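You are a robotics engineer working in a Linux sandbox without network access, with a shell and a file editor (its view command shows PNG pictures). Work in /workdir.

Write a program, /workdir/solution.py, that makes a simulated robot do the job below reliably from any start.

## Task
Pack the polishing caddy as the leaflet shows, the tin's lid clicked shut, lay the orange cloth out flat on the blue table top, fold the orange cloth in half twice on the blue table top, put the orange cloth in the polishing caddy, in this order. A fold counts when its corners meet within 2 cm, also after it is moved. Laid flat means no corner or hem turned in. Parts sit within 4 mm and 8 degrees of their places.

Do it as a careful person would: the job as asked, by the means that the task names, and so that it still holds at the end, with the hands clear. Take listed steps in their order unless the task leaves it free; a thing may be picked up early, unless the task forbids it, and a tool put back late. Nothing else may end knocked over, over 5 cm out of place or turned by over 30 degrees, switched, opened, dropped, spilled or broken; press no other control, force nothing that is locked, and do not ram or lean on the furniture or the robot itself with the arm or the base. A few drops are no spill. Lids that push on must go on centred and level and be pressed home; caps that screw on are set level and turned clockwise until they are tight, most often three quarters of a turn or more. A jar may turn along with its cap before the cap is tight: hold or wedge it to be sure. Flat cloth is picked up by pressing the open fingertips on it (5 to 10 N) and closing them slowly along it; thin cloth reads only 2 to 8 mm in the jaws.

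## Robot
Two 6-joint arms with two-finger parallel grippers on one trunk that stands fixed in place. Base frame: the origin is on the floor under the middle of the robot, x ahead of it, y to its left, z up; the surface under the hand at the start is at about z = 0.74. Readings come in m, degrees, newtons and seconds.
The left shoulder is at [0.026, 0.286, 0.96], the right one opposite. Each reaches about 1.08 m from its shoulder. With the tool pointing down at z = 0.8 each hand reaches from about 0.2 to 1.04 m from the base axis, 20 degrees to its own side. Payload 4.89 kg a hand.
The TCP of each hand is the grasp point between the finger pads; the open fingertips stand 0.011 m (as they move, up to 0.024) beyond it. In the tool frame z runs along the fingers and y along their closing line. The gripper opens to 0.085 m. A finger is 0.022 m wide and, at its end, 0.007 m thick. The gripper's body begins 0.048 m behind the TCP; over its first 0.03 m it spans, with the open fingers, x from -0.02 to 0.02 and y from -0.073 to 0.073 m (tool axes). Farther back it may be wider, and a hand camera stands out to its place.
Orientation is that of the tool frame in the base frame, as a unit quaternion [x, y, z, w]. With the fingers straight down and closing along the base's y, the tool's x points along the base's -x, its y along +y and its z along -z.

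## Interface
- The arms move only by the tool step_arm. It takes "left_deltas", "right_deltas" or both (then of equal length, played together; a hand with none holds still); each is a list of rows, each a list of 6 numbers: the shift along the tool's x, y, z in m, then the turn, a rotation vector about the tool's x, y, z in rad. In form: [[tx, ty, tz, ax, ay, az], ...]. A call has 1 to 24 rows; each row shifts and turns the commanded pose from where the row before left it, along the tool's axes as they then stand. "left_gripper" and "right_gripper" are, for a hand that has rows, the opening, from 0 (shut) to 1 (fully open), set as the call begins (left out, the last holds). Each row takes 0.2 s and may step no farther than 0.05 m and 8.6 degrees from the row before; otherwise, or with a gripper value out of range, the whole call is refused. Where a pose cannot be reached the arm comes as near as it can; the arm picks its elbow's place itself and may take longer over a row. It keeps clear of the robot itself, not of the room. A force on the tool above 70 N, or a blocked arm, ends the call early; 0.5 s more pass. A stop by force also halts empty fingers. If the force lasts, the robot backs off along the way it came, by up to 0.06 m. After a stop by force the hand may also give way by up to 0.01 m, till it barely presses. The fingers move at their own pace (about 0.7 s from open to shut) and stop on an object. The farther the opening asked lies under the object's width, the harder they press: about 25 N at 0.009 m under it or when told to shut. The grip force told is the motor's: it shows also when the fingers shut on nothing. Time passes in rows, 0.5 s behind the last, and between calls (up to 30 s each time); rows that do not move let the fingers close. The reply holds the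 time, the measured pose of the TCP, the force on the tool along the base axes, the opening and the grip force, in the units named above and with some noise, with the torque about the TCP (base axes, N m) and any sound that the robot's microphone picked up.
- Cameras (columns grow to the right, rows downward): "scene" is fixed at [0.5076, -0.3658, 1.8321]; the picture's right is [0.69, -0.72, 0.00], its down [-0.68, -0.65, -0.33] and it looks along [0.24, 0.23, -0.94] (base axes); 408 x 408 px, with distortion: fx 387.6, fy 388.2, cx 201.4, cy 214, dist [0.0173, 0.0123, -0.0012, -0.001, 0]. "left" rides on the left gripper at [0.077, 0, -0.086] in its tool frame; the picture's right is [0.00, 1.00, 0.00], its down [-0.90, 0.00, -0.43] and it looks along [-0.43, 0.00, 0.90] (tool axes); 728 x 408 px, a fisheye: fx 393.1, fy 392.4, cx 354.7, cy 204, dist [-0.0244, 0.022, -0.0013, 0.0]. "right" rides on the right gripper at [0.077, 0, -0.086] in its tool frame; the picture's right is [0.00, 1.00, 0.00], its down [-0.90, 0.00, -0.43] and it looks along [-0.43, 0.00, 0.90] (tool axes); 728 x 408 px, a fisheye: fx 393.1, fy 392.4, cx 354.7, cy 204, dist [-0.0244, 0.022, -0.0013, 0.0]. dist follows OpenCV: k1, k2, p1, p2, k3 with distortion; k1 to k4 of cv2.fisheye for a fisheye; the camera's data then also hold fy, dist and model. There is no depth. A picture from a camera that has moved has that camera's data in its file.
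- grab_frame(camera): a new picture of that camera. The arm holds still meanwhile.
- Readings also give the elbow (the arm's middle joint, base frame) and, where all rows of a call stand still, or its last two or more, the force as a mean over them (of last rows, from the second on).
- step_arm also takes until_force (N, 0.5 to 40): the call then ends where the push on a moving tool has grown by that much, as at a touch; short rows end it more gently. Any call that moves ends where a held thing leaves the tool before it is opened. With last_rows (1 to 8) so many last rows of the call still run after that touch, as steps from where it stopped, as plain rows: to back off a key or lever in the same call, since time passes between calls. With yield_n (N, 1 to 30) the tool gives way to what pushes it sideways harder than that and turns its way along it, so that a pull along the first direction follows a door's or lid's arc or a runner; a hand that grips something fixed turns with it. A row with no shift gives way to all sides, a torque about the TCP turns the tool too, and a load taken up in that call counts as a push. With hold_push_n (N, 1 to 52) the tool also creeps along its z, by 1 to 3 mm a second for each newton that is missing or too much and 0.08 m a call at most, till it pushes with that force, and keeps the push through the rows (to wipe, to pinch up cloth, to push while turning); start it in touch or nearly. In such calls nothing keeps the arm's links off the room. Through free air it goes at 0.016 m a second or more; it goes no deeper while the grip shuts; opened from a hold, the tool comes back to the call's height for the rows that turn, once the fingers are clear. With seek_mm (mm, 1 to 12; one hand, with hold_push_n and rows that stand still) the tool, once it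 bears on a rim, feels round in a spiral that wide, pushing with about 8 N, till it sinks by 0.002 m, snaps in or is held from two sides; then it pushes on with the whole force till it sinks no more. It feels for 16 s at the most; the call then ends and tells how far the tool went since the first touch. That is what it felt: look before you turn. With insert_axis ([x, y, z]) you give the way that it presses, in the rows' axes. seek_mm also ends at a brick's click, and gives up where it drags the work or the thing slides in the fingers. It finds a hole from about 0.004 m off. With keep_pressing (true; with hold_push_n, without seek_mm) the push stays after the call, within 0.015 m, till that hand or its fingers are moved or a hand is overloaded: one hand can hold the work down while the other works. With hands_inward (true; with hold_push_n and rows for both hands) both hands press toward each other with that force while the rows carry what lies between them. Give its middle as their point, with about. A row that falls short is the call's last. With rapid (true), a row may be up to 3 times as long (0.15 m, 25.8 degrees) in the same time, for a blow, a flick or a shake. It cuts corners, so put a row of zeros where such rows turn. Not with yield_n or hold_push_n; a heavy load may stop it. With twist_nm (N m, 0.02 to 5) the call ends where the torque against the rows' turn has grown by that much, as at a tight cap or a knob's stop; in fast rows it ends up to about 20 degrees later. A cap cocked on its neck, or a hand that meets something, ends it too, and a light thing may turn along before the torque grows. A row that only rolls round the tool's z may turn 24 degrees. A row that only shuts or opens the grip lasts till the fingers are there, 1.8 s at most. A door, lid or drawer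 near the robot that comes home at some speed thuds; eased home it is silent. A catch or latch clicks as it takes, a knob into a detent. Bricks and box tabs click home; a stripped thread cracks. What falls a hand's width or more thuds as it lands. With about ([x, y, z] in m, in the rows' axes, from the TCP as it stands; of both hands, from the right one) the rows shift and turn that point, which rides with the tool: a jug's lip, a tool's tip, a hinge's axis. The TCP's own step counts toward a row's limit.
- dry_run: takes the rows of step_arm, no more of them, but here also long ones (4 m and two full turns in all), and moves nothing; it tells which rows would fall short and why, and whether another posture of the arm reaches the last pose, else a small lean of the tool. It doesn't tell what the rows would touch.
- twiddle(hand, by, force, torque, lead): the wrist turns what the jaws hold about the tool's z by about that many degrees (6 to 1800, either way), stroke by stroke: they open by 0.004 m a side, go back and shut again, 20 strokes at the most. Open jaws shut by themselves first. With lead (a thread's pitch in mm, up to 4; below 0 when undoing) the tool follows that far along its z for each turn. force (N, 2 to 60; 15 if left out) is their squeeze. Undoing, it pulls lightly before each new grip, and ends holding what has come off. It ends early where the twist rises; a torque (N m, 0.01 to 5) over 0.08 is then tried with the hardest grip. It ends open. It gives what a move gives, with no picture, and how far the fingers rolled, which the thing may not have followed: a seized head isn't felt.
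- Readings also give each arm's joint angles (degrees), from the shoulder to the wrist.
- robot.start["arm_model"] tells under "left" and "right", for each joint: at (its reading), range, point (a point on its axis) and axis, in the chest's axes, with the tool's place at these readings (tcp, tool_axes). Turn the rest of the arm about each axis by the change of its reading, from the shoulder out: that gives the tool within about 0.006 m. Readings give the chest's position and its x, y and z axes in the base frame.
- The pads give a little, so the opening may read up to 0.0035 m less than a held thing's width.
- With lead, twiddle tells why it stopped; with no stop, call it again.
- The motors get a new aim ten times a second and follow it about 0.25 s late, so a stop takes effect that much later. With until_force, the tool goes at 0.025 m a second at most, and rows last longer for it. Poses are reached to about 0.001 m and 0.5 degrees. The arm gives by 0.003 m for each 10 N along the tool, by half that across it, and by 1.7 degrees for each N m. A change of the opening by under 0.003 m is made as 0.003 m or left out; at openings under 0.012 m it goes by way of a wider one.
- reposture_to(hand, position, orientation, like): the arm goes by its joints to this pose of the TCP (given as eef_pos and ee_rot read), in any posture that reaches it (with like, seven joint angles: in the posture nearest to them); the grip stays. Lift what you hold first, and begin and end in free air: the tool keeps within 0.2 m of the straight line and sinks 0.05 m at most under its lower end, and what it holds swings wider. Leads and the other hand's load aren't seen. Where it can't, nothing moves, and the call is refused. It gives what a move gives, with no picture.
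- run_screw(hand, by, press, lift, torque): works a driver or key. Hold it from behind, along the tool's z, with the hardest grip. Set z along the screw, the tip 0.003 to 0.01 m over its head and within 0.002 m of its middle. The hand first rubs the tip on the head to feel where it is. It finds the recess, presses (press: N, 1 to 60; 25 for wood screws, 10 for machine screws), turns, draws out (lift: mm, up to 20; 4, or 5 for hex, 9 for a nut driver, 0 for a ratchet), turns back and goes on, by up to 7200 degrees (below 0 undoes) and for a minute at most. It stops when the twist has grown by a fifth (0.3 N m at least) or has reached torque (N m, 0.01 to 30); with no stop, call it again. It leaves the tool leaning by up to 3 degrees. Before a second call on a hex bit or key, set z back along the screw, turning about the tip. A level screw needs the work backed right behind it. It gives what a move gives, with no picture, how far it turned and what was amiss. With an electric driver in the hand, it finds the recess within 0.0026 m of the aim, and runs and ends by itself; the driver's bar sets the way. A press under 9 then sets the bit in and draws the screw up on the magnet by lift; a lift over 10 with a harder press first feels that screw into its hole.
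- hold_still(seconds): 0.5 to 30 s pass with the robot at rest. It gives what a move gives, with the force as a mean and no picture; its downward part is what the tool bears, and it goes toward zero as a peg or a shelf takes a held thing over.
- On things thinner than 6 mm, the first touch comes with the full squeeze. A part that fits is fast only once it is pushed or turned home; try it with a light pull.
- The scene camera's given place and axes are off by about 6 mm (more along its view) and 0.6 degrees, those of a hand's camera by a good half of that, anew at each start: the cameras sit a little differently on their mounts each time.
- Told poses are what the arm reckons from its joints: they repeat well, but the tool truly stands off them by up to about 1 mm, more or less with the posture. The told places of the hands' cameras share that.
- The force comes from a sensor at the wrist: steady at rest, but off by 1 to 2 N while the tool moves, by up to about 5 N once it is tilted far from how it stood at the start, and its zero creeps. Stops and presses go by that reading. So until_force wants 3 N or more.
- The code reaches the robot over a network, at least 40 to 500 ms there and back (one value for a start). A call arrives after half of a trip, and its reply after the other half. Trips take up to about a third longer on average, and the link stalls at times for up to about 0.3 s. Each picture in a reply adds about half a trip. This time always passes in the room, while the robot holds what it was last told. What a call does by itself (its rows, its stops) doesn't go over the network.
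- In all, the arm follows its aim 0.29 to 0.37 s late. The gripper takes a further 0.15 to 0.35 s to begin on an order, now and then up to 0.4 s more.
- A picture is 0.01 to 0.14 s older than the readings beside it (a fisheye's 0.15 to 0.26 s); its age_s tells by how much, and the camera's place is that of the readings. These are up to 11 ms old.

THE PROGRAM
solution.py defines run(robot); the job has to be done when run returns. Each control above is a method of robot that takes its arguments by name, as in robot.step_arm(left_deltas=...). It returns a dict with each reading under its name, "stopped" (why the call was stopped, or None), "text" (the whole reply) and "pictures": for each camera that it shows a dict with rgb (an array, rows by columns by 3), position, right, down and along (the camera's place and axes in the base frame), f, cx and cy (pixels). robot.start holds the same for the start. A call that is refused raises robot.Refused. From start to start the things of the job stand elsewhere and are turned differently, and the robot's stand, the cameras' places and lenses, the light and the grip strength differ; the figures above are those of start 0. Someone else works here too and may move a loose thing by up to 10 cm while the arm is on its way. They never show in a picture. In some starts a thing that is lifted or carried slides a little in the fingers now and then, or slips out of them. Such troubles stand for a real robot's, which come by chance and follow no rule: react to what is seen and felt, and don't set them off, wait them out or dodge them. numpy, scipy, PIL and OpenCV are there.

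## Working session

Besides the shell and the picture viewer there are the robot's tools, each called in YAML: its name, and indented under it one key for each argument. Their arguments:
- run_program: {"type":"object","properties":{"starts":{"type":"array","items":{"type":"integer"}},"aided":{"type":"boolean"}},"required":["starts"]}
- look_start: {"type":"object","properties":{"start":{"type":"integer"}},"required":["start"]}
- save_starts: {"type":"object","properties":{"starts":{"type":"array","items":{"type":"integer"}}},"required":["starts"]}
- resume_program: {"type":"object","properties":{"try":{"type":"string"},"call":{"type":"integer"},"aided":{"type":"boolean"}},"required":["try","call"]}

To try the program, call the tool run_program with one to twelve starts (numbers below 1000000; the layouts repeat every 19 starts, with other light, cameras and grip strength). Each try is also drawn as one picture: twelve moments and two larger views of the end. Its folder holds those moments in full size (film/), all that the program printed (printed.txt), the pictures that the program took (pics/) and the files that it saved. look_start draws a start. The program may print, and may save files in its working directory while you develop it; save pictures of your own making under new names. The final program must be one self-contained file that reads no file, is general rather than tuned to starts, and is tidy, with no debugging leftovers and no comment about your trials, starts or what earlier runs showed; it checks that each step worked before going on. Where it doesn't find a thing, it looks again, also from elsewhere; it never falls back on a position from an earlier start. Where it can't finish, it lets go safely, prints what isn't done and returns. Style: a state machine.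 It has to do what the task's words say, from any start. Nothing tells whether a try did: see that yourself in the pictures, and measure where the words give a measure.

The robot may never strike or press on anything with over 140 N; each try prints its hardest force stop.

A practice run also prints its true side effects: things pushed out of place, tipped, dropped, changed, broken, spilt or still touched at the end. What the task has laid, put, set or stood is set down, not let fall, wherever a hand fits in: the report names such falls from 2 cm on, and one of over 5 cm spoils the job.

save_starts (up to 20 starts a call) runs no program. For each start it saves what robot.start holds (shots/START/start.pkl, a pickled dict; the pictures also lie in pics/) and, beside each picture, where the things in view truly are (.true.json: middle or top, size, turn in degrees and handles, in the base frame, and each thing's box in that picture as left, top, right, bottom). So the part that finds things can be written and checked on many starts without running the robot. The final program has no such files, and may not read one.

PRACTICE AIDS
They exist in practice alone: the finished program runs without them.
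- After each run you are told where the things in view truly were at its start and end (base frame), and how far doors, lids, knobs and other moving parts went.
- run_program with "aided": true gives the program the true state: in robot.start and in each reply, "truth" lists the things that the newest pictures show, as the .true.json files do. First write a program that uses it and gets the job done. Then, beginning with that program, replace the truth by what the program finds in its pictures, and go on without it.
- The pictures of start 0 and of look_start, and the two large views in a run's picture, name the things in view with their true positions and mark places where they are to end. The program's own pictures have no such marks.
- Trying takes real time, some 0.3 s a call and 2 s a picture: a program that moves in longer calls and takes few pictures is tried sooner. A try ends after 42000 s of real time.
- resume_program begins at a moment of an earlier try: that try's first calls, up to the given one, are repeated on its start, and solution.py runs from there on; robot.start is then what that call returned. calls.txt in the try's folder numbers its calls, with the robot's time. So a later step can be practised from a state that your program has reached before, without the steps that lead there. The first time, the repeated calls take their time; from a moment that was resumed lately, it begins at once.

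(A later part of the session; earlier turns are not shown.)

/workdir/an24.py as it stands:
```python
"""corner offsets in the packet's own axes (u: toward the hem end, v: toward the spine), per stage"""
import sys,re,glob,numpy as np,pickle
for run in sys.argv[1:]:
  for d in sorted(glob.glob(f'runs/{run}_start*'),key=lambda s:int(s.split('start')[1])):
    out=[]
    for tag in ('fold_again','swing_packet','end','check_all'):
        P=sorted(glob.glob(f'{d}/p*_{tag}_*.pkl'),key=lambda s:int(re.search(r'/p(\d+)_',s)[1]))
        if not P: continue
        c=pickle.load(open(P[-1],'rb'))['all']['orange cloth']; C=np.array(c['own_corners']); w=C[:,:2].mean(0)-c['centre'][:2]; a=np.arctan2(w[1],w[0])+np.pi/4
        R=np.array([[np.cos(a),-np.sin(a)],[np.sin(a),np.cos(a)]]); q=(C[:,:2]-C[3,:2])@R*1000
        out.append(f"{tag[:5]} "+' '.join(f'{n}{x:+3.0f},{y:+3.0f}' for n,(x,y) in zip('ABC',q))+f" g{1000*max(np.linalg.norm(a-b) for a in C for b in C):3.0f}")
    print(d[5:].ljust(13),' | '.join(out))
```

run_program:
  starts: [16,35,54,73,92,111,130,149,168,187,206,225]
  aided: true

```text
start 16: the program ran to its end; ended at 328 s after 146 calls; force stops 0; side effects: none; picture: runs/044_start16/film.png
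truly, at the start (base frame, m): polishing caddy middle [0.789, -0.351, 0.755], turned 21.0 degrees; wax tin middle [0.74, 0.288, 0.757], turned -71.0 degrees; polish bottle middle [0.84, 0.263, 0.788], turned -67.0 degrees; tire shine bottle middle [0.956, 0.225, 0.783], turned 150.0 degrees; glass cleaner bottle middle [0.62, 0.373, 0.778], turned 99.0 degrees; wax tin lid middle [0.595, 0.231, 0.746], turned -145.0 degrees; orange cloth middle [0.658, 0.021, 0.743], its own corners [[0.52, 0.133, 0.741], [0.546, -0.173, 0.747], [0.639, 0.113, 0.742], [0.827, 0.153, 0.741]], 64% lying open; blue table top top [0.86, -0.02, 0.74], turned -90.0 degrees; polishing caddy top [0.801, -0.383, 0.744], turned 21.0 degrees
truly, at the end (base frame, m): polishing caddy middle [0.789, -0.351, 0.755], turned 21.0 degrees; wax tin middle [0.74, 0.553, 0.757], turned -81.0 degrees; polish bottle middle [0.839, 0.546, 0.788], turned -67.0 degrees; tire shine bottle middle [0.956, 0.225, 0.783], turned 150.0 degrees; glass cleaner bottle middle [0.635, 0.558, 0.778], turned 70.0 degrees; wax tin lid middle [0.595, 0.551, 0.746], turned -152.0 degrees; orange cloth middle [0.787, -0.384, 0.749], its own corners [[0.695, -0.329, 0.749], [0.692, -0.333, 0.748], [0.692, -0.331, 0.747], [0.695, -0.331, 0.745]], 27% lying open; blue table top top [0.86, -0.02, 0.74], turned -90.0 degrees; polishing caddy top [0.801, -0.383, 0.744], turned 21.0 degrees; caddy leaflet middle [1.102, -0.24, 0.873], turned -102.0 degrees

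start 35: the program ran to its end; ended at 346 s after 155 calls; force stops 0; side effects: none; picture: runs/044_start35/film.png
truly, at the start (base frame, m): polishing caddy middle [0.789, -0.351, 0.755], turned 21.0 degrees; wax tin middle [0.74, 0.288, 0.757], turned -71.0 degrees; polish bottle middle [0.84, 0.263, 0.788], turned -67.0 degrees; tire shine bottle middle [0.956, 0.225, 0.783], turned 150.0 degrees; glass cleaner bottle middle [0.62, 0.373, 0.778], turned 99.0 degrees; wax tin lid middle [0.595, 0.231, 0.746], turned -145.0 degrees; orange cloth middle [0.658, 0.021, 0.743], its own corners [[0.52, 0.133, 0.741], [0.546, -0.173, 0.747], [0.639, 0.113, 0.742], [0.827, 0.153, 0.741]], 64% lying open; blue table top top [0.86, -0.02, 0.74], turned -90.0 degrees; polishing caddy top [0.801, -0.383, 0.744], turned 21.0 degrees
truly, at the end (base frame, m): polishing caddy middle [0.789, -0.351, 0.755], turned 21.0 degrees; tire shine bottle middle [0.956, 0.225, 0.783], turned 150.0 degrees; orange cloth middle [0.794, -0.385, 0.749], its own corners [[0.706, -0.32, 0.75], [0.693, -0.326, 0.745], [0.71, -0.323, 0.747], [0.715, -0.325, 0.745]], 27% lying open; blue table top top [0.86, -0.02, 0.74], turned -90.0 degrees; polishing caddy top [0.801, -0.383, 0.744], turned 21.0 degrees; caddy leaflet middle [1.102, -0.24, 0.873], turned -102.0 degrees

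start 54: the program ran to its end; ended at 326 s after 155 calls; force stops 0; side effects: none; picture: runs/044_start54/film.png
truly, at the start (base frame, m): polishing caddy middle [0.788, -0.352, 0.755], turned 21.0 degrees; wax tin middle [0.74, 0.288, 0.757], turned -71.0 degrees; polish bottle middle [0.84, 0.262, 0.788], turned -67.0 degrees; tire shine bottle middle [0.957, 0.225, 0.783], turned 150.0 degrees; glass cleaner bottle middle [0.621, 0.373, 0.778], turned 99.0 degrees; wax tin lid middle [0.595, 0.231, 0.746], turned -145.0 degrees; orange cloth middle [0.658, 0.02, 0.743], its own corners [[0.52, 0.133, 0.741], [0.546, -0.174, 0.747], [0.639, 0.113, 0.742], [0.828, 0.153, 0.741]], 64% lying open; blue table top top [0.86, -0.02, 0.74], turned -90.0 degrees; polishing caddy top [0.801, -0.383, 0.744], turned 21.0 degrees
truly, at the end (base frame, m): polishing caddy middle [0.788, -0.352, 0.755], turned 21.0 degrees; wax tin middle [0.74, 0.554, 0.757], turned -65.0 degrees; polish bottle middle [0.839, 0.547, 0.788], turned -68.0 degrees; tire shine bottle middle [0.957, 0.225, 0.783], turned 150.0 degrees; orange cloth middle [0.8, -0.385, 0.749], its own corners [[0.701, -0.342, 0.75], [0.696, -0.345, 0.746], [0.706, -0.338, 0.747], [0.707, -0.339, 0.745]], 27% lying open; blue table top top [0.86, -0.02, 0.74], turned -90.0 degrees; polishing caddy top [0.801, -0.383, 0.744], turned 21.0 degrees; caddy leaflet middle [1.102, -0.241, 0.873], turned -102.0 degrees

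start 73: the program ran to its end; ended at 277 s after 146 calls; force stops 0; side effects: none; picture: runs/044_start73/film.png
truly, at the start (base frame, m): polishing caddy middle [0.788, -0.352, 0.755], turned 21.0 degrees; wax tin middle [0.74, 0.288, 0.757], turned -71.0 degrees; polish bottle middle [0.84, 0.262, 0.788], turned -67.0 degrees; tire shine bottle middle [0.957, 0.225, 0.783], turned 150.0 degrees; glass cleaner bottle middle [0.621, 0.373, 0.778], turned 99.0 degrees; wax tin lid middle [0.595, 0.231, 0.746], turned -145.0 degrees; orange cloth middle [0.658, 0.02, 0.743], its own corners [[0.52, 0.133, 0.741], [0.546, -0.174, 0.747], [0.639, 0.113, 0.742], [0.828, 0.153, 0.741]], 64% lying open; blue table top top [0.86, -0.02, 0.74], turned -90.0 degrees; polishing caddy top [0.801, -0.383, 0.744], turned 21.0 degrees
truly, at the end (base frame, m): polishing caddy middle [0.788, -0.352, 0.755], turned 21.0 degrees; polish bottle middle [0.839, 0.548, 0.788], turned -65.0 degrees; tire shine bottle middle [0.957, 0.225, 0.783], turned 150.0 degrees; orange cloth middle [0.787, -0.384, 0.749], its own corners [[0.701, -0.327, 0.75], [0.696, -0.327, 0.749], [0.693, -0.327, 0.747], [0.696, -0.328, 0.745]], 27% lying open; blue table top top [0.86, -0.02, 0.74], turned -90.0 degrees; polishing caddy top [0.801, -0.383, 0.744], turned 21.0 degrees; caddy leaflet middle [1.102, -0.241, 0.873], turned -102.0 degrees

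start 92: the program ran to its end; ended at 332 s after 155 calls; force stops 0; side effects: none; picture: runs/044_start92/film.png
truly, at the start (base frame, m): polishing caddy middle [0.789, -0.351, 0.755], turned 21.0 degrees; wax tin middle [0.74, 0.288, 0.757], turned -71.0 degrees; polish bottle middle [0.84, 0.263, 0.788], turned -67.0 degrees; tire shine bottle middle [0.956, 0.225, 0.783], turned 150.0 degrees; glass cleaner bottle middle [0.62, 0.373, 0.778], turned 99.0 degrees; wax tin lid middle [0.595, 0.231, 0.746], turned -145.0 degrees; orange cloth middle [0.658, 0.021, 0.743], its own corners [[0.52, 0.133, 0.741], [0.546, -0.173, 0.747], [0.639, 0.113, 0.742], [0.827, 0.153, 0.741]], 64% lying open; blue table top top [0.86, -0.02, 0.74], turned -90.0 degrees; polishing caddy top [0.801, -0.383, 0.744], turned 21.0 degrees
truly, at the end (base frame, m): polishing caddy middle [0.789, -0.351, 0.755], turned 21.0 degrees; wax tin middle [0.741, 0.556, 0.757], turned -62.0 degrees; polish bottle middle [0.84, 0.548, 0.788], turned -75.0 degrees; tire shine bottle middle [0.956, 0.225, 0.783], turned 150.0 degrees; wax tin lid middle [0.595, 0.555, 0.746], turned -151.0 degrees; orange cloth middle [0.791, -0.385, 0.749], its own corners [[0.7, -0.334, 0.75], [0.696, -0.336, 0.749], [0.692, -0.336, 0.747], [0.695, -0.337, 0.745]], 28% lying open; blue table top top [0.86, -0.02, 0.74], turned -90.0 degrees; polishing caddy top [0.801, -0.383, 0.744], turned 21.0 degrees; caddy leaflet middle [1.102, -0.24, 0.873], turned -102.0 degrees

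start 111: the program ran to its end; ended at 302 s after 156 calls; force stops 0; side effects: none; picture: runs/044_start111/film.png
truly, at the start (base frame, m): polishing caddy middle [0.789, -0.351, 0.755], turned 21.0 degrees; wax tin middle [0.74, 0.288, 0.757], turned -71.0 degrees; polish bottle middle [0.84, 0.263, 0.788], turned -67.0 degrees; tire shine bottle middle [0.956, 0.225, 0.783], turned 150.0 degrees; glass cleaner bottle middle [0.62, 0.373, 0.778], turned 99.0 degrees; wax tin lid middle [0.595, 0.231, 0.746], turned -145.0 degrees; orange cloth middle [0.658, 0.021, 0.743], its own corners [[0.52, 0.133, 0.741], [0.546, -0.173, 0.747], [0.639, 0.113, 0.742], [0.827, 0.153, 0.741]], 64% lying open; blue table top top [0.86, -0.02, 0.74], turned -90.0 degrees; polishing caddy top [0.801, -0.383, 0.744], turned 21.0 degrees
truly, at the end (base frame, m): polishing caddy middle [0.789, -0.351, 0.755], turned 21.0 degrees; wax tin middle [0.74, 0.554, 0.757], turned -80.0 degrees; polish bottle middle [0.839, 0.547, 0.788], turned -65.0 degrees; tire shine bottle middle [0.956, 0.225, 0.783], turned 150.0 degrees; orange cloth middle [0.788, -0.38, 0.749], its own corners [[0.696, -0.33, 0.75], [0.691, -0.332, 0.749], [0.693, -0.327, 0.747], [0.696, -0.328, 0.745]], 28% lying open; blue table top top [0.86, -0.02, 0.74], turned -90.0 degrees; polishing caddy top [0.801, -0.383, 0.744], turned 21.0 degrees; caddy leaflet middle [1.102, -0.24, 0.873], turned -102.0 degrees

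start 130: the program ran to its end; ended at 330 s after 147 calls; force stops 0; side effects: none; picture: runs/044_start130/film.png
truly, at the start (base frame, m): polishing caddy middle [0.788, -0.352, 0.755], turned 21.0 degrees; wax tin middle [0.74, 0.288, 0.757], turned -71.0 degrees; polish bottle middle [0.84, 0.262, 0.788], turned -67.0 degrees; tire shine bottle middle [0.957, 0.225, 0.783], turned 150.0 degrees; glass cleaner bottle middle [0.621, 0.373, 0.778], turned 99.0 degrees; wax tin lid middle [0.595, 0.231, 0.746], turned -145.0 degrees; orange cloth middle [0.658, 0.02, 0.743], its own corners [[0.52, 0.133, 0.741], [0.546, -0.174, 0.747], [0.639, 0.113, 0.742], [0.828, 0.153, 0.741]], 64% lying open; blue table top top [0.86, -0.02, 0.74], turned -90.0 degrees; polishing caddy top [0.801, -0.383, 0.744], turned 21.0 degrees
truly, at the end (base frame, m): polishing caddy middle [0.788, -0.352, 0.755], turned 21.0 degrees; tire shine bottle middle [0.957, 0.225, 0.783], turned 150.0 degrees; orange cloth middle [0.79, -0.385, 0.749], its own corners [[0.701, -0.334, 0.75], [0.696, -0.333, 0.748], [0.692, -0.337, 0.747], [0.693, -0.338, 0.745]], 27% lying open; blue table top top [0.86, -0.02, 0.74], turned -90.0 degrees; polishing caddy top [0.801, -0.383, 0.744], turned 21.0 degrees; caddy leaflet middle [1.102, -0.241, 0.873], turned -102.0 degrees

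start 149: the program ran to its end; ended at 294 s after 155 calls; force stops 0; side effects: none; picture: runs/044_start149/film.png
truly, at the start (base frame, m): polishing caddy middle [0.788, -0.352, 0.755], turned 21.0 degrees; wax tin middle [0.74, 0.288, 0.757], turned -71.0 degrees; polish bottle middle [0.84, 0.262, 0.788], turned -67.0 degrees; tire shine bottle middle [0.957, 0.225, 0.783], turned 150.0 degrees; glass cleaner bottle middle [0.621, 0.373, 0.778], turned 99.0 degrees; wax tin lid middle [0.595, 0.231, 0.746], turned -145.0 degrees; orange cloth middle [0.658, 0.02, 0.743], its own corners [[0.52, 0.133, 0.741], [0.546, -0.174, 0.747], [0.639, 0.113, 0.742], [0.828, 0.153, 0.741]], 64% lying open; blue table top top [0.86, -0.02, 0.74], turned -90.0 degrees; polishing caddy top [0.801, -0.383, 0.744], turned 21.0 degrees
truly, at the end (base frame, m): polishing caddy middle [0.788, -0.352, 0.755], turned 21.0 degrees; wax tin middle [0.74, 0.556, 0.757], turned -65.0 degrees; polish bottle middle [0.839, 0.55, 0.788], turned -72.0 degrees; tire shine bottle middle [0.957, 0.225, 0.783], turned 150.0 degrees; glass cleaner bottle middle [0.634, 0.563, 0.778], turned 39.0 degrees; wax tin lid middle [0.594, 0.554, 0.746], turned -137.0 degrees; orange cloth middle [0.789, -0.385, 0.749], its own corners [[0.704, -0.325, 0.75], [0.694, -0.327, 0.749], [0.698, -0.325, 0.747], [0.702, -0.327, 0.745]], 27% lying open; blue table top top [0.86, -0.02, 0.74], turned -90.0 degrees; polishing caddy top [0.801, -0.383, 0.744], turned 21.0 degrees; caddy leaflet middle [1.102, -0.241, 0.873], turned -102.0 degrees

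start 168: the program ran to its end; ended at 340 s after 155 calls; force stops 0; side effects: none; picture: runs/044_start168/film.png
truly, at the start (base frame, m): polishing caddy middle [0.788, -0.352, 0.755], turned 21.0 degrees; wax tin middle [0.74, 0.288, 0.757], turned -71.0 degrees; polish bottle middle [0.84, 0.262, 0.788], turned -67.0 degrees; tire shine bottle middle [0.957, 0.225, 0.783], turned 150.0 degrees; glass cleaner bottle middle [0.621, 0.373, 0.778], turned 99.0 degrees; wax tin lid middle [0.595, 0.231, 0.746], turned -145.0 degrees; orange cloth middle [0.658, 0.02, 0.743], its own corners [[0.52, 0.133, 0.741], [0.546, -0.174, 0.747], [0.639, 0.113, 0.742], [0.828, 0.153, 0.741]], 64% lying open; blue table top top [0.86, -0.02, 0.74], turned -90.0 degrees; polishing caddy top [0.801, -0.383, 0.744], turned 21.0 degrees
truly, at the end (base frame, m): polishing caddy middle [0.788, -0.352, 0.755], turned 21.0 degrees; wax tin middle [0.741, 0.554, 0.757], turned -62.0 degrees; polish bottle middle [0.84, 0.547, 0.788], turned -66.0 degrees; tire shine bottle middle [0.957, 0.225, 0.783], turned 150.0 degrees; wax tin lid middle [0.595, 0.553, 0.746], turned -151.0 degrees; orange cloth middle [0.788, -0.382, 0.749], its own corners [[0.698, -0.322, 0.751], [0.692, -0.326, 0.748], [0.699, -0.326, 0.747], [0.699, -0.329, 0.745]], 27% lying open; blue table top top [0.86, -0.02, 0.74], turned -90.0 degrees; polishing caddy top [0.801, -0.383, 0.744], turned 21.0 degrees; caddy leaflet middle [1.102, -0.241, 0.873], turned -102.0 degrees

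start 187: the program ran to its end; ended at 303 s after 147 calls; force stops 0; side effects: none; picture: runs/044_start187/film.png
truly, at the start (base frame, m): polishing caddy middle [0.788, -0.352, 0.755], turned 21.0 degrees; wax tin middle [0.74, 0.288, 0.757], turned -71.0 degrees; polish bottle middle [0.84, 0.262, 0.788], turned -67.0 degrees; tire shine bottle middle [0.957, 0.225, 0.783], turned 150.0 degrees; glass cleaner bottle middle [0.621, 0.373, 0.778], turned 99.0 degrees; wax tin lid middle [0.595, 0.231, 0.746], turned -145.0 degrees; orange cloth middle [0.658, 0.02, 0.743], its own corners [[0.52, 0.133, 0.741], [0.546, -0.174, 0.747], [0.639, 0.113, 0.742], [0.828, 0.153, 0.741]], 64% lying open; blue table top top [0.86, -0.02, 0.74], turned -90.0 degrees; polishing caddy top [0.801, -0.383, 0.744], turned 21.0 degrees
truly, at the end (base frame, m): polishing caddy middle [0.788, -0.352, 0.755], turned 21.0 degrees; tire shine bottle middle [0.957, 0.225, 0.783], turned 150.0 degrees; orange cloth middle [0.805, -0.383, 0.749], its own corners [[0.711, -0.335, 0.75], [0.7, -0.34, 0.745], [0.713, -0.332, 0.747], [0.717, -0.332, 0.745]], 27% lying open; blue table top top [0.86, -0.02, 0.74], turned -90.0 degrees; polishing caddy top [0.801, -0.383, 0.744], turned 21.0 degrees; caddy leaflet middle [1.102, -0.241, 0.873], turned -102.0 degrees

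start 206: the program ran to its end; ended at 353 s after 155 calls; force stops 0; side effects: none; picture: runs/044_start206/film.png
truly, at the start (base frame, m): polishing caddy middle [0.789, -0.351, 0.755], turned 21.0 degrees; wax tin middle [0.74, 0.288, 0.757], turned -71.0 degrees; polish bottle middle [0.84, 0.263, 0.788], turned -67.0 degrees; tire shine bottle middle [0.956, 0.225, 0.783], turned 150.0 degrees; glass cleaner bottle middle [0.62, 0.373, 0.778], turned 99.0 degrees; wax tin lid middle [0.595, 0.231, 0.746], turned -145.0 degrees; orange cloth middle [0.658, 0.021, 0.743], its own corners [[0.52, 0.133, 0.741], [0.546, -0.173, 0.747], [0.639, 0.113, 0.742], [0.827, 0.153, 0.741]], 64% lying open; blue table top top [0.86, -0.02, 0.74], turned -90.0 degrees; polishing caddy top [0.801, -0.383, 0.744], turned 21.0 degrees
truly, at the end (base frame, m): polishing caddy middle [0.789, -0.351, 0.755], turned 21.0 degrees; tire shine bottle middle [0.956, 0.225, 0.783], turned 150.0 degrees; orange cloth middle [0.799, -0.389, 0.749], its own corners [[0.711, -0.327, 0.75], [0.7, -0.333, 0.745], [0.715, -0.328, 0.747], [0.717, -0.332, 0.745]], 27% lying open; blue table top top [0.86, -0.02, 0.74], turned -90.0 degrees; polishing caddy top [0.801, -0.383, 0.744], turned 21.0 degrees; caddy leaflet middle [1.102, -0.24, 0.873], turned -102.0 degrees

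start 225: the program ran to its end; ended at 296 s after 155 calls; force stops 0; side effects: none; picture: runs/044_start225/film.png
truly, at the start (base frame, m): polishing caddy middle [0.788, -0.352, 0.755], turned 21.0 degrees; wax tin middle [0.74, 0.288, 0.757], turned -71.0 degrees; polish bottle middle [0.84, 0.262, 0.788], turned -67.0 degrees; tire shine bottle middle [0.957, 0.225, 0.783], turned 150.0 degrees; glass cleaner bottle middle [0.621, 0.373, 0.778], turned 99.0 degrees; wax tin lid middle [0.595, 0.231, 0.746], turned -145.0 degrees; orange cloth middle [0.658, 0.02, 0.743], its own corners [[0.52, 0.133, 0.741], [0.546, -0.174, 0.747], [0.639, 0.113, 0.742], [0.828, 0.153, 0.741]], 64% lying open; blue table top top [0.86, -0.02, 0.74], turned -90.0 degrees; polishing caddy top [0.801, -0.383, 0.744], turned 21.0 degrees
truly, at the end (base frame, m): polishing caddy middle [0.788, -0.352, 0.755], turned 21.0 degrees; wax tin middle [0.74, 0.556, 0.757], turned -80.0 degrees; polish bottle middle [0.84, 0.551, 0.788], turned -65.0 degrees; tire shine bottle middle [0.957, 0.225, 0.783], turned 150.0 degrees; glass cleaner bottle middle [0.635, 0.559, 0.778], turned 75.0 degrees; wax tin lid middle [0.595, 0.556, 0.746], turned -151.0 degrees; orange cloth middle [0.793, -0.381, 0.749], its own corners [[0.697, -0.333, 0.75], [0.689, -0.334, 0.747], [0.702, -0.33, 0.747], [0.704, -0.333, 0.745]], 27% lying open; blue table top top [0.86, -0.02, 0.74], turned -90.0 degrees; polishing caddy top [0.801, -0.383, 0.744], turned 21.0 degrees; caddy leaflet middle [1.102, -0.241, 0.873], turned -102.0 degrees
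```

```bash
cd /workdir; ls; ls runs | tail -15; cat tmp/vars44.txt; python3 an24.py 044
```

```text
__pycache__
an.py
an10.py
an11.py
an12.py
an13.py
an14.py
an15.py
an16.py
an17.py
an18.py
an19.py
an2.py
an20.py
an21.py
an22.py
an23.py
an24.py
an3.py
an4.py
an5.py
an6.py
an7.py
an8.py
an9.py
build.sh
dev
mk.py
mont.py
pics
runs
shots
show.sh
solution.py
src
start0
sum.sh
tmp
tools_sheet.py
tools_tab.py
043_start54
043_start73
043_start92
044_start111
044_start130
044_start149
044_start16
044_start168
044_start187
044_start206
044_start225
044_start35
044_start54
044_start73
044_start92
[{'table': None, 'tray': ['h12', 'h7']}, {'table': 'h12', 'tray': ['h9', 'down']}, {'table': 'down', 'tray': ['h15', 'h9']}, {'table': None, 'tray': ['h9', 'h9']}, {'table': 'h9', 'tray': ['down', 'h12']}, {'table': 'down', 'tray': ['h7', 'press']}, {'table': None, 'tray': ['down', 'h7']}, {'table': 'h15', 'tray': ['h12', 'down']}, {'table': 'press', 'tray': ['h7', 'h12']}, {'table': None, 'tray': ['h15', 'down']}, {'table': 'h7', 'tray': ['press', 'h9']}, {'table': 'down', 'tray': ['h9', 'h15']}]044_start16   fold_ A +4,-10 B +2,-11 C +3, -9 g 11 | swing A +4, -9 B +2, -9 C +3, -8 g 10 | end A +1, -1 B +3, +2 C +3, -1 g  5
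044_start35   fold_ A +4, -6 B +3,-12 C +4, -8 g 14 | swing A+10, -8 B+22, -3 C +2, -8 g 23 | end A +8, -6 B+22, -4 C +4, -3 g 22
044_start54   fold_ A+11, -2 B+12, -5 C +1, -8 g 13 | swing A+10, -3 B+11, -3 C +1, -8 g 12 | end A +7, +1 B+11, +2 C +1, -1 g 12
044_start73   fold_ A +0, -4 B +0,-10 C +2, -9 g 10 | swing A -1, -4 B -1, -9 C +1, -8 g  9 | end A -2, -0 B +1, -1 C +4, -1 g  7
044_start92   fold_ A -0, -5 B -1, -8 C +4, -8 g  9 | swing A -2, -7 B -0, -8 C +4, -7 g  8 | end A -5, -1 B -0, -1 C +3, -3 g  9
044_start111  fold_ A +6, -2 B +6, -7 C +3,-10 g 10 | swing A +5, -3 B +5, -6 C +2, -9 g  9 | end A +3, +2 B +7, +2 C +4, -2 g  9
044_start130  fold_ A -0, -7 B -1,-11 C +2, -8 g 12 | swing A -1, -8 B +0,-11 C +2, -8 g 11 | end A -7, -1 B -4, -3 C +1, -0 g  9
044_start149  fold_ A+10, -2 B+12, -7 C +4, -7 g 14 | swing A +8, -5 B+11, -8 C +3, -8 g 13 | end A +4, -1 B+10, -2 C +3, -2 g 11
044_start168  fold_ A -4,-10 B -8,-15 C +3, -8 g 18 | swing A +6, -9 B+11, -7 C +2, -8 g 14 | end A -1, -7 B +7, -5 C +0, -2 g  9
044_start187  fold_ A +0, -4 B +1,-10 C +2, -9 g 13 | swing A +6, -4 B+19, -3 C +2, -9 g 19 | end A +5, +0 B+19, +2 C +4, -1 g 19
044_start206  fold_ A +2,-10 B -1,-15 C +2, -9 g 18 | swing A +9,-11 B+19, -8 C +1, -9 g 21 | end A +8,-10 B+20, -6 C +1, -4 g 21
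044_start225  fold_ A +3, -5 B +2,-10 C +1, -9 g 11 | swing A+12, -4 B+16, -6 C +1, -8 g 17 | end A +8, -3 B+15, -4 C +2, -4 g 15
```

```bash
cd /workdir; cp tmp/solution_042.py solution.py; wc solution.py; cat tmp/ov2.py; sed -n '/^ROLLS/,/^def run/p' dev/e21.py | head -150
```

```text
 1788 11413 91133 solution.py
"""rectified pictures with true own corners: ov2.py TAG[,TAG] RUN START..."""
import sys,glob,re,pickle,cv2,numpy as np,types
S=types.ModuleType('S'); exec(''.join(open(f'/workdir/src/{f}.py').read() for f in 'motion pack vision finders'.split()),S.__dict__)
def load(p):
    d=pickle.load(open(p,'rb')); d['rgb']=cv2.imread(p[:-4]+'.png')[...,::-1]
    return d,S.View(d,d.get('mount',np.zeros(6)),d.get('gains',np.ones(3)))
def rect(p,label,px=.0007,half=.125):
    d,v=load(p); c=d['all']['orange cloth']; m=np.array(c['centre']); g=S.ground(m[0]-half,m[0]+half,m[1]-half,m[1]+half,px,.746)
    im=np.ascontiguousarray((v.sample(v.rgb,g)*255).clip(0,255).astype(np.uint8)[...,::-1]); n=int(2*half/px)-1
    for k,C in zip('ABCD',c['own_corners']):
        q=v.on_plane(v.pixels(np.array([C])),.746)[0]; p=tuple(int(x) for x in (q-g[0,0])[:2]/px); cv2.circle(im,p,2,(255,0,0),-1); cv2.putText(im,k,(p[0]+4,p[1]),0,.4,(255,255,255),1)
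    cv2.putText(im,label,(4,n-6),0,.5,(0,255,255),1); return im[:n,:n]
def sheet(ims,cols=4):
    while len(ims)%cols: ims.append(ims[0]*0)
    cv2.imwrite('/workdir/tmp/m.png',np.vstack([np.hstack(ims[i:i+cols]) for i in range(0,len(ims),cols)]))
if __name__=='__main__':
  ims=[]
  for s in sys.argv[3:]:
    for tag in sys.argv[1].split(','):
      P=sorted(glob.glob(f'/workdir/runs/{sys.argv[2]}_start{s}/p*_{tag}_*.pkl'),key=lambda s:int(re.search(r'/p(\d+)_',s)[1]))
      ims.append(rect(P[-1],f'{s} {tag}'))
  sheet(ims)
ROLLS=dict(h12=dict(a=0.012,h=0.012,h2=0.012,d=0.016),h9=dict(a=0.012,h=0.009,h2=0.009,d=0.016),h15=dict(a=0.006,h=0.015,h2=0.011,d=0.022),
           down=dict(a=0.004,h=0.014,h2=0.007,d=0.014,press=15),press=dict(a=0.010,h=0.014,h2=0.008,d=0.0,press=20),h7=dict(a=0.010,h=0.010,h2=0.0065,d=0.02))
def roll(J,hand,corners,open_corner,floor,name):
    R=ROLLS[name]; arms=J.arms; k=int(np.argmin(norm(corners-open_corner)))
    if np.cross(corners[1]-corners[0],corners[2]-corners[1])[2]<0: corners=corners[::-1]; k=3-k
    _,e,c,g=np.roll(corners,-k,0); along=unit(flat(e-c)); inward=np.cross(Z,along); inward*=np.sign(inward@(g-c))
    yaw=wrap(heading(along)+90,180); p=c+along*R['a']+inward*0.016; log('ROLL',name,mm(c[:2]),along[:2],yaw)
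    a,b=pose_at(at(p,floor+R['h']),yaw,back=TIP),pose_at(at(p+along*R['d'],floor+R['h2']),yaw,back=TIP)
    J.hop({hand:shifted(a,Z*0.03)},0.0)
    arms.go({hand:a},{hand:a},{hand:b},{hand:b},step=0.006)
    if 'press' in R: arms.stay([hand],6,hold_push_n=R['press'])
    arms.nudge([hand],Z*0.05,step=0.015)
_swing=Job.swing_packet
def swing_packet(J):
    if V['table'] and not V.get('done'):
        V['done']=1; J.robot.state='rolled'; c=J.scene.cloth.corners; roll(J,'left',c,J.open_corner,TABLE,V['table'])
        return J.inspect_cloth(c.mean(0),0.34,90)
    return _swing(J)
def end(J):
    tip=tip_of(J.arms.aim['right']); over={"right": overlook(on_caddy(J.scene.caddy,[0,TRAY,TABLE]), 0.26, 0)}
    J.park('left'); J.hop(over); J.robot.state='end'; cloth=find_cloth([J.look('right')],J.scene.caddy); J.robot.cloth('   END')
    for n,name in enumerate(V['tray']):
        roll(J,'right',cloth.corners,tip,FLOOR,name); J.hop(over); J.robot.state=f'after{n}'; cloth=find_cloth([J.look('right')],J.scene.caddy); J.robot.cloth('   AFTER')
Job.check_all=end; Job.swing_packet=swing_packet
def play(J,state):
    for _ in range(13):
        state=getattr(J,state)()
        if state is None or state=='spread' and J.spreads: break
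def run(robot):
```

```bash
cd /workdir; python3 tmp/ov2.py fold_again,end,after0,after1 044 16 35 54 73
```

```text
(no output)
```

View /workdir/tmp/m.png

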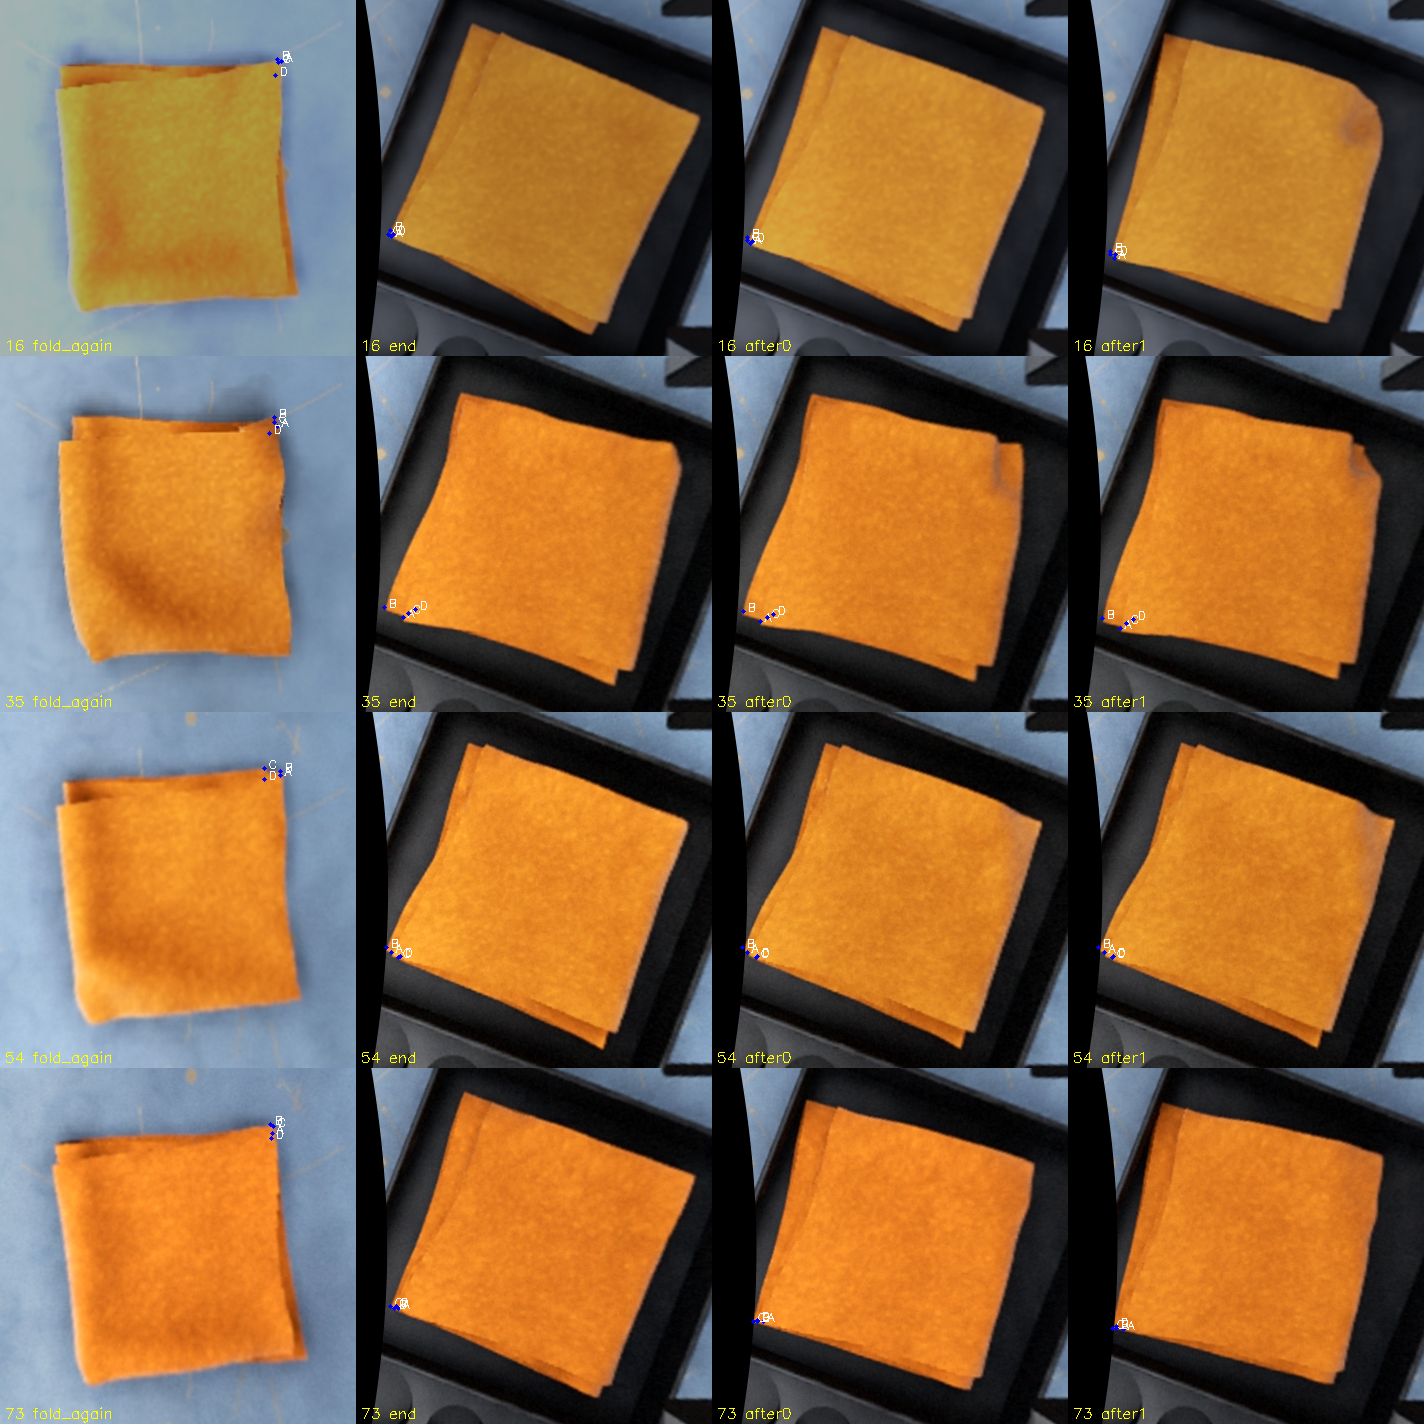

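```bash
cd /workdir; python3 tmp/ov2.py fold_again,end,after0,after1 044 168 187 206 225
```

```text
(no output)
```

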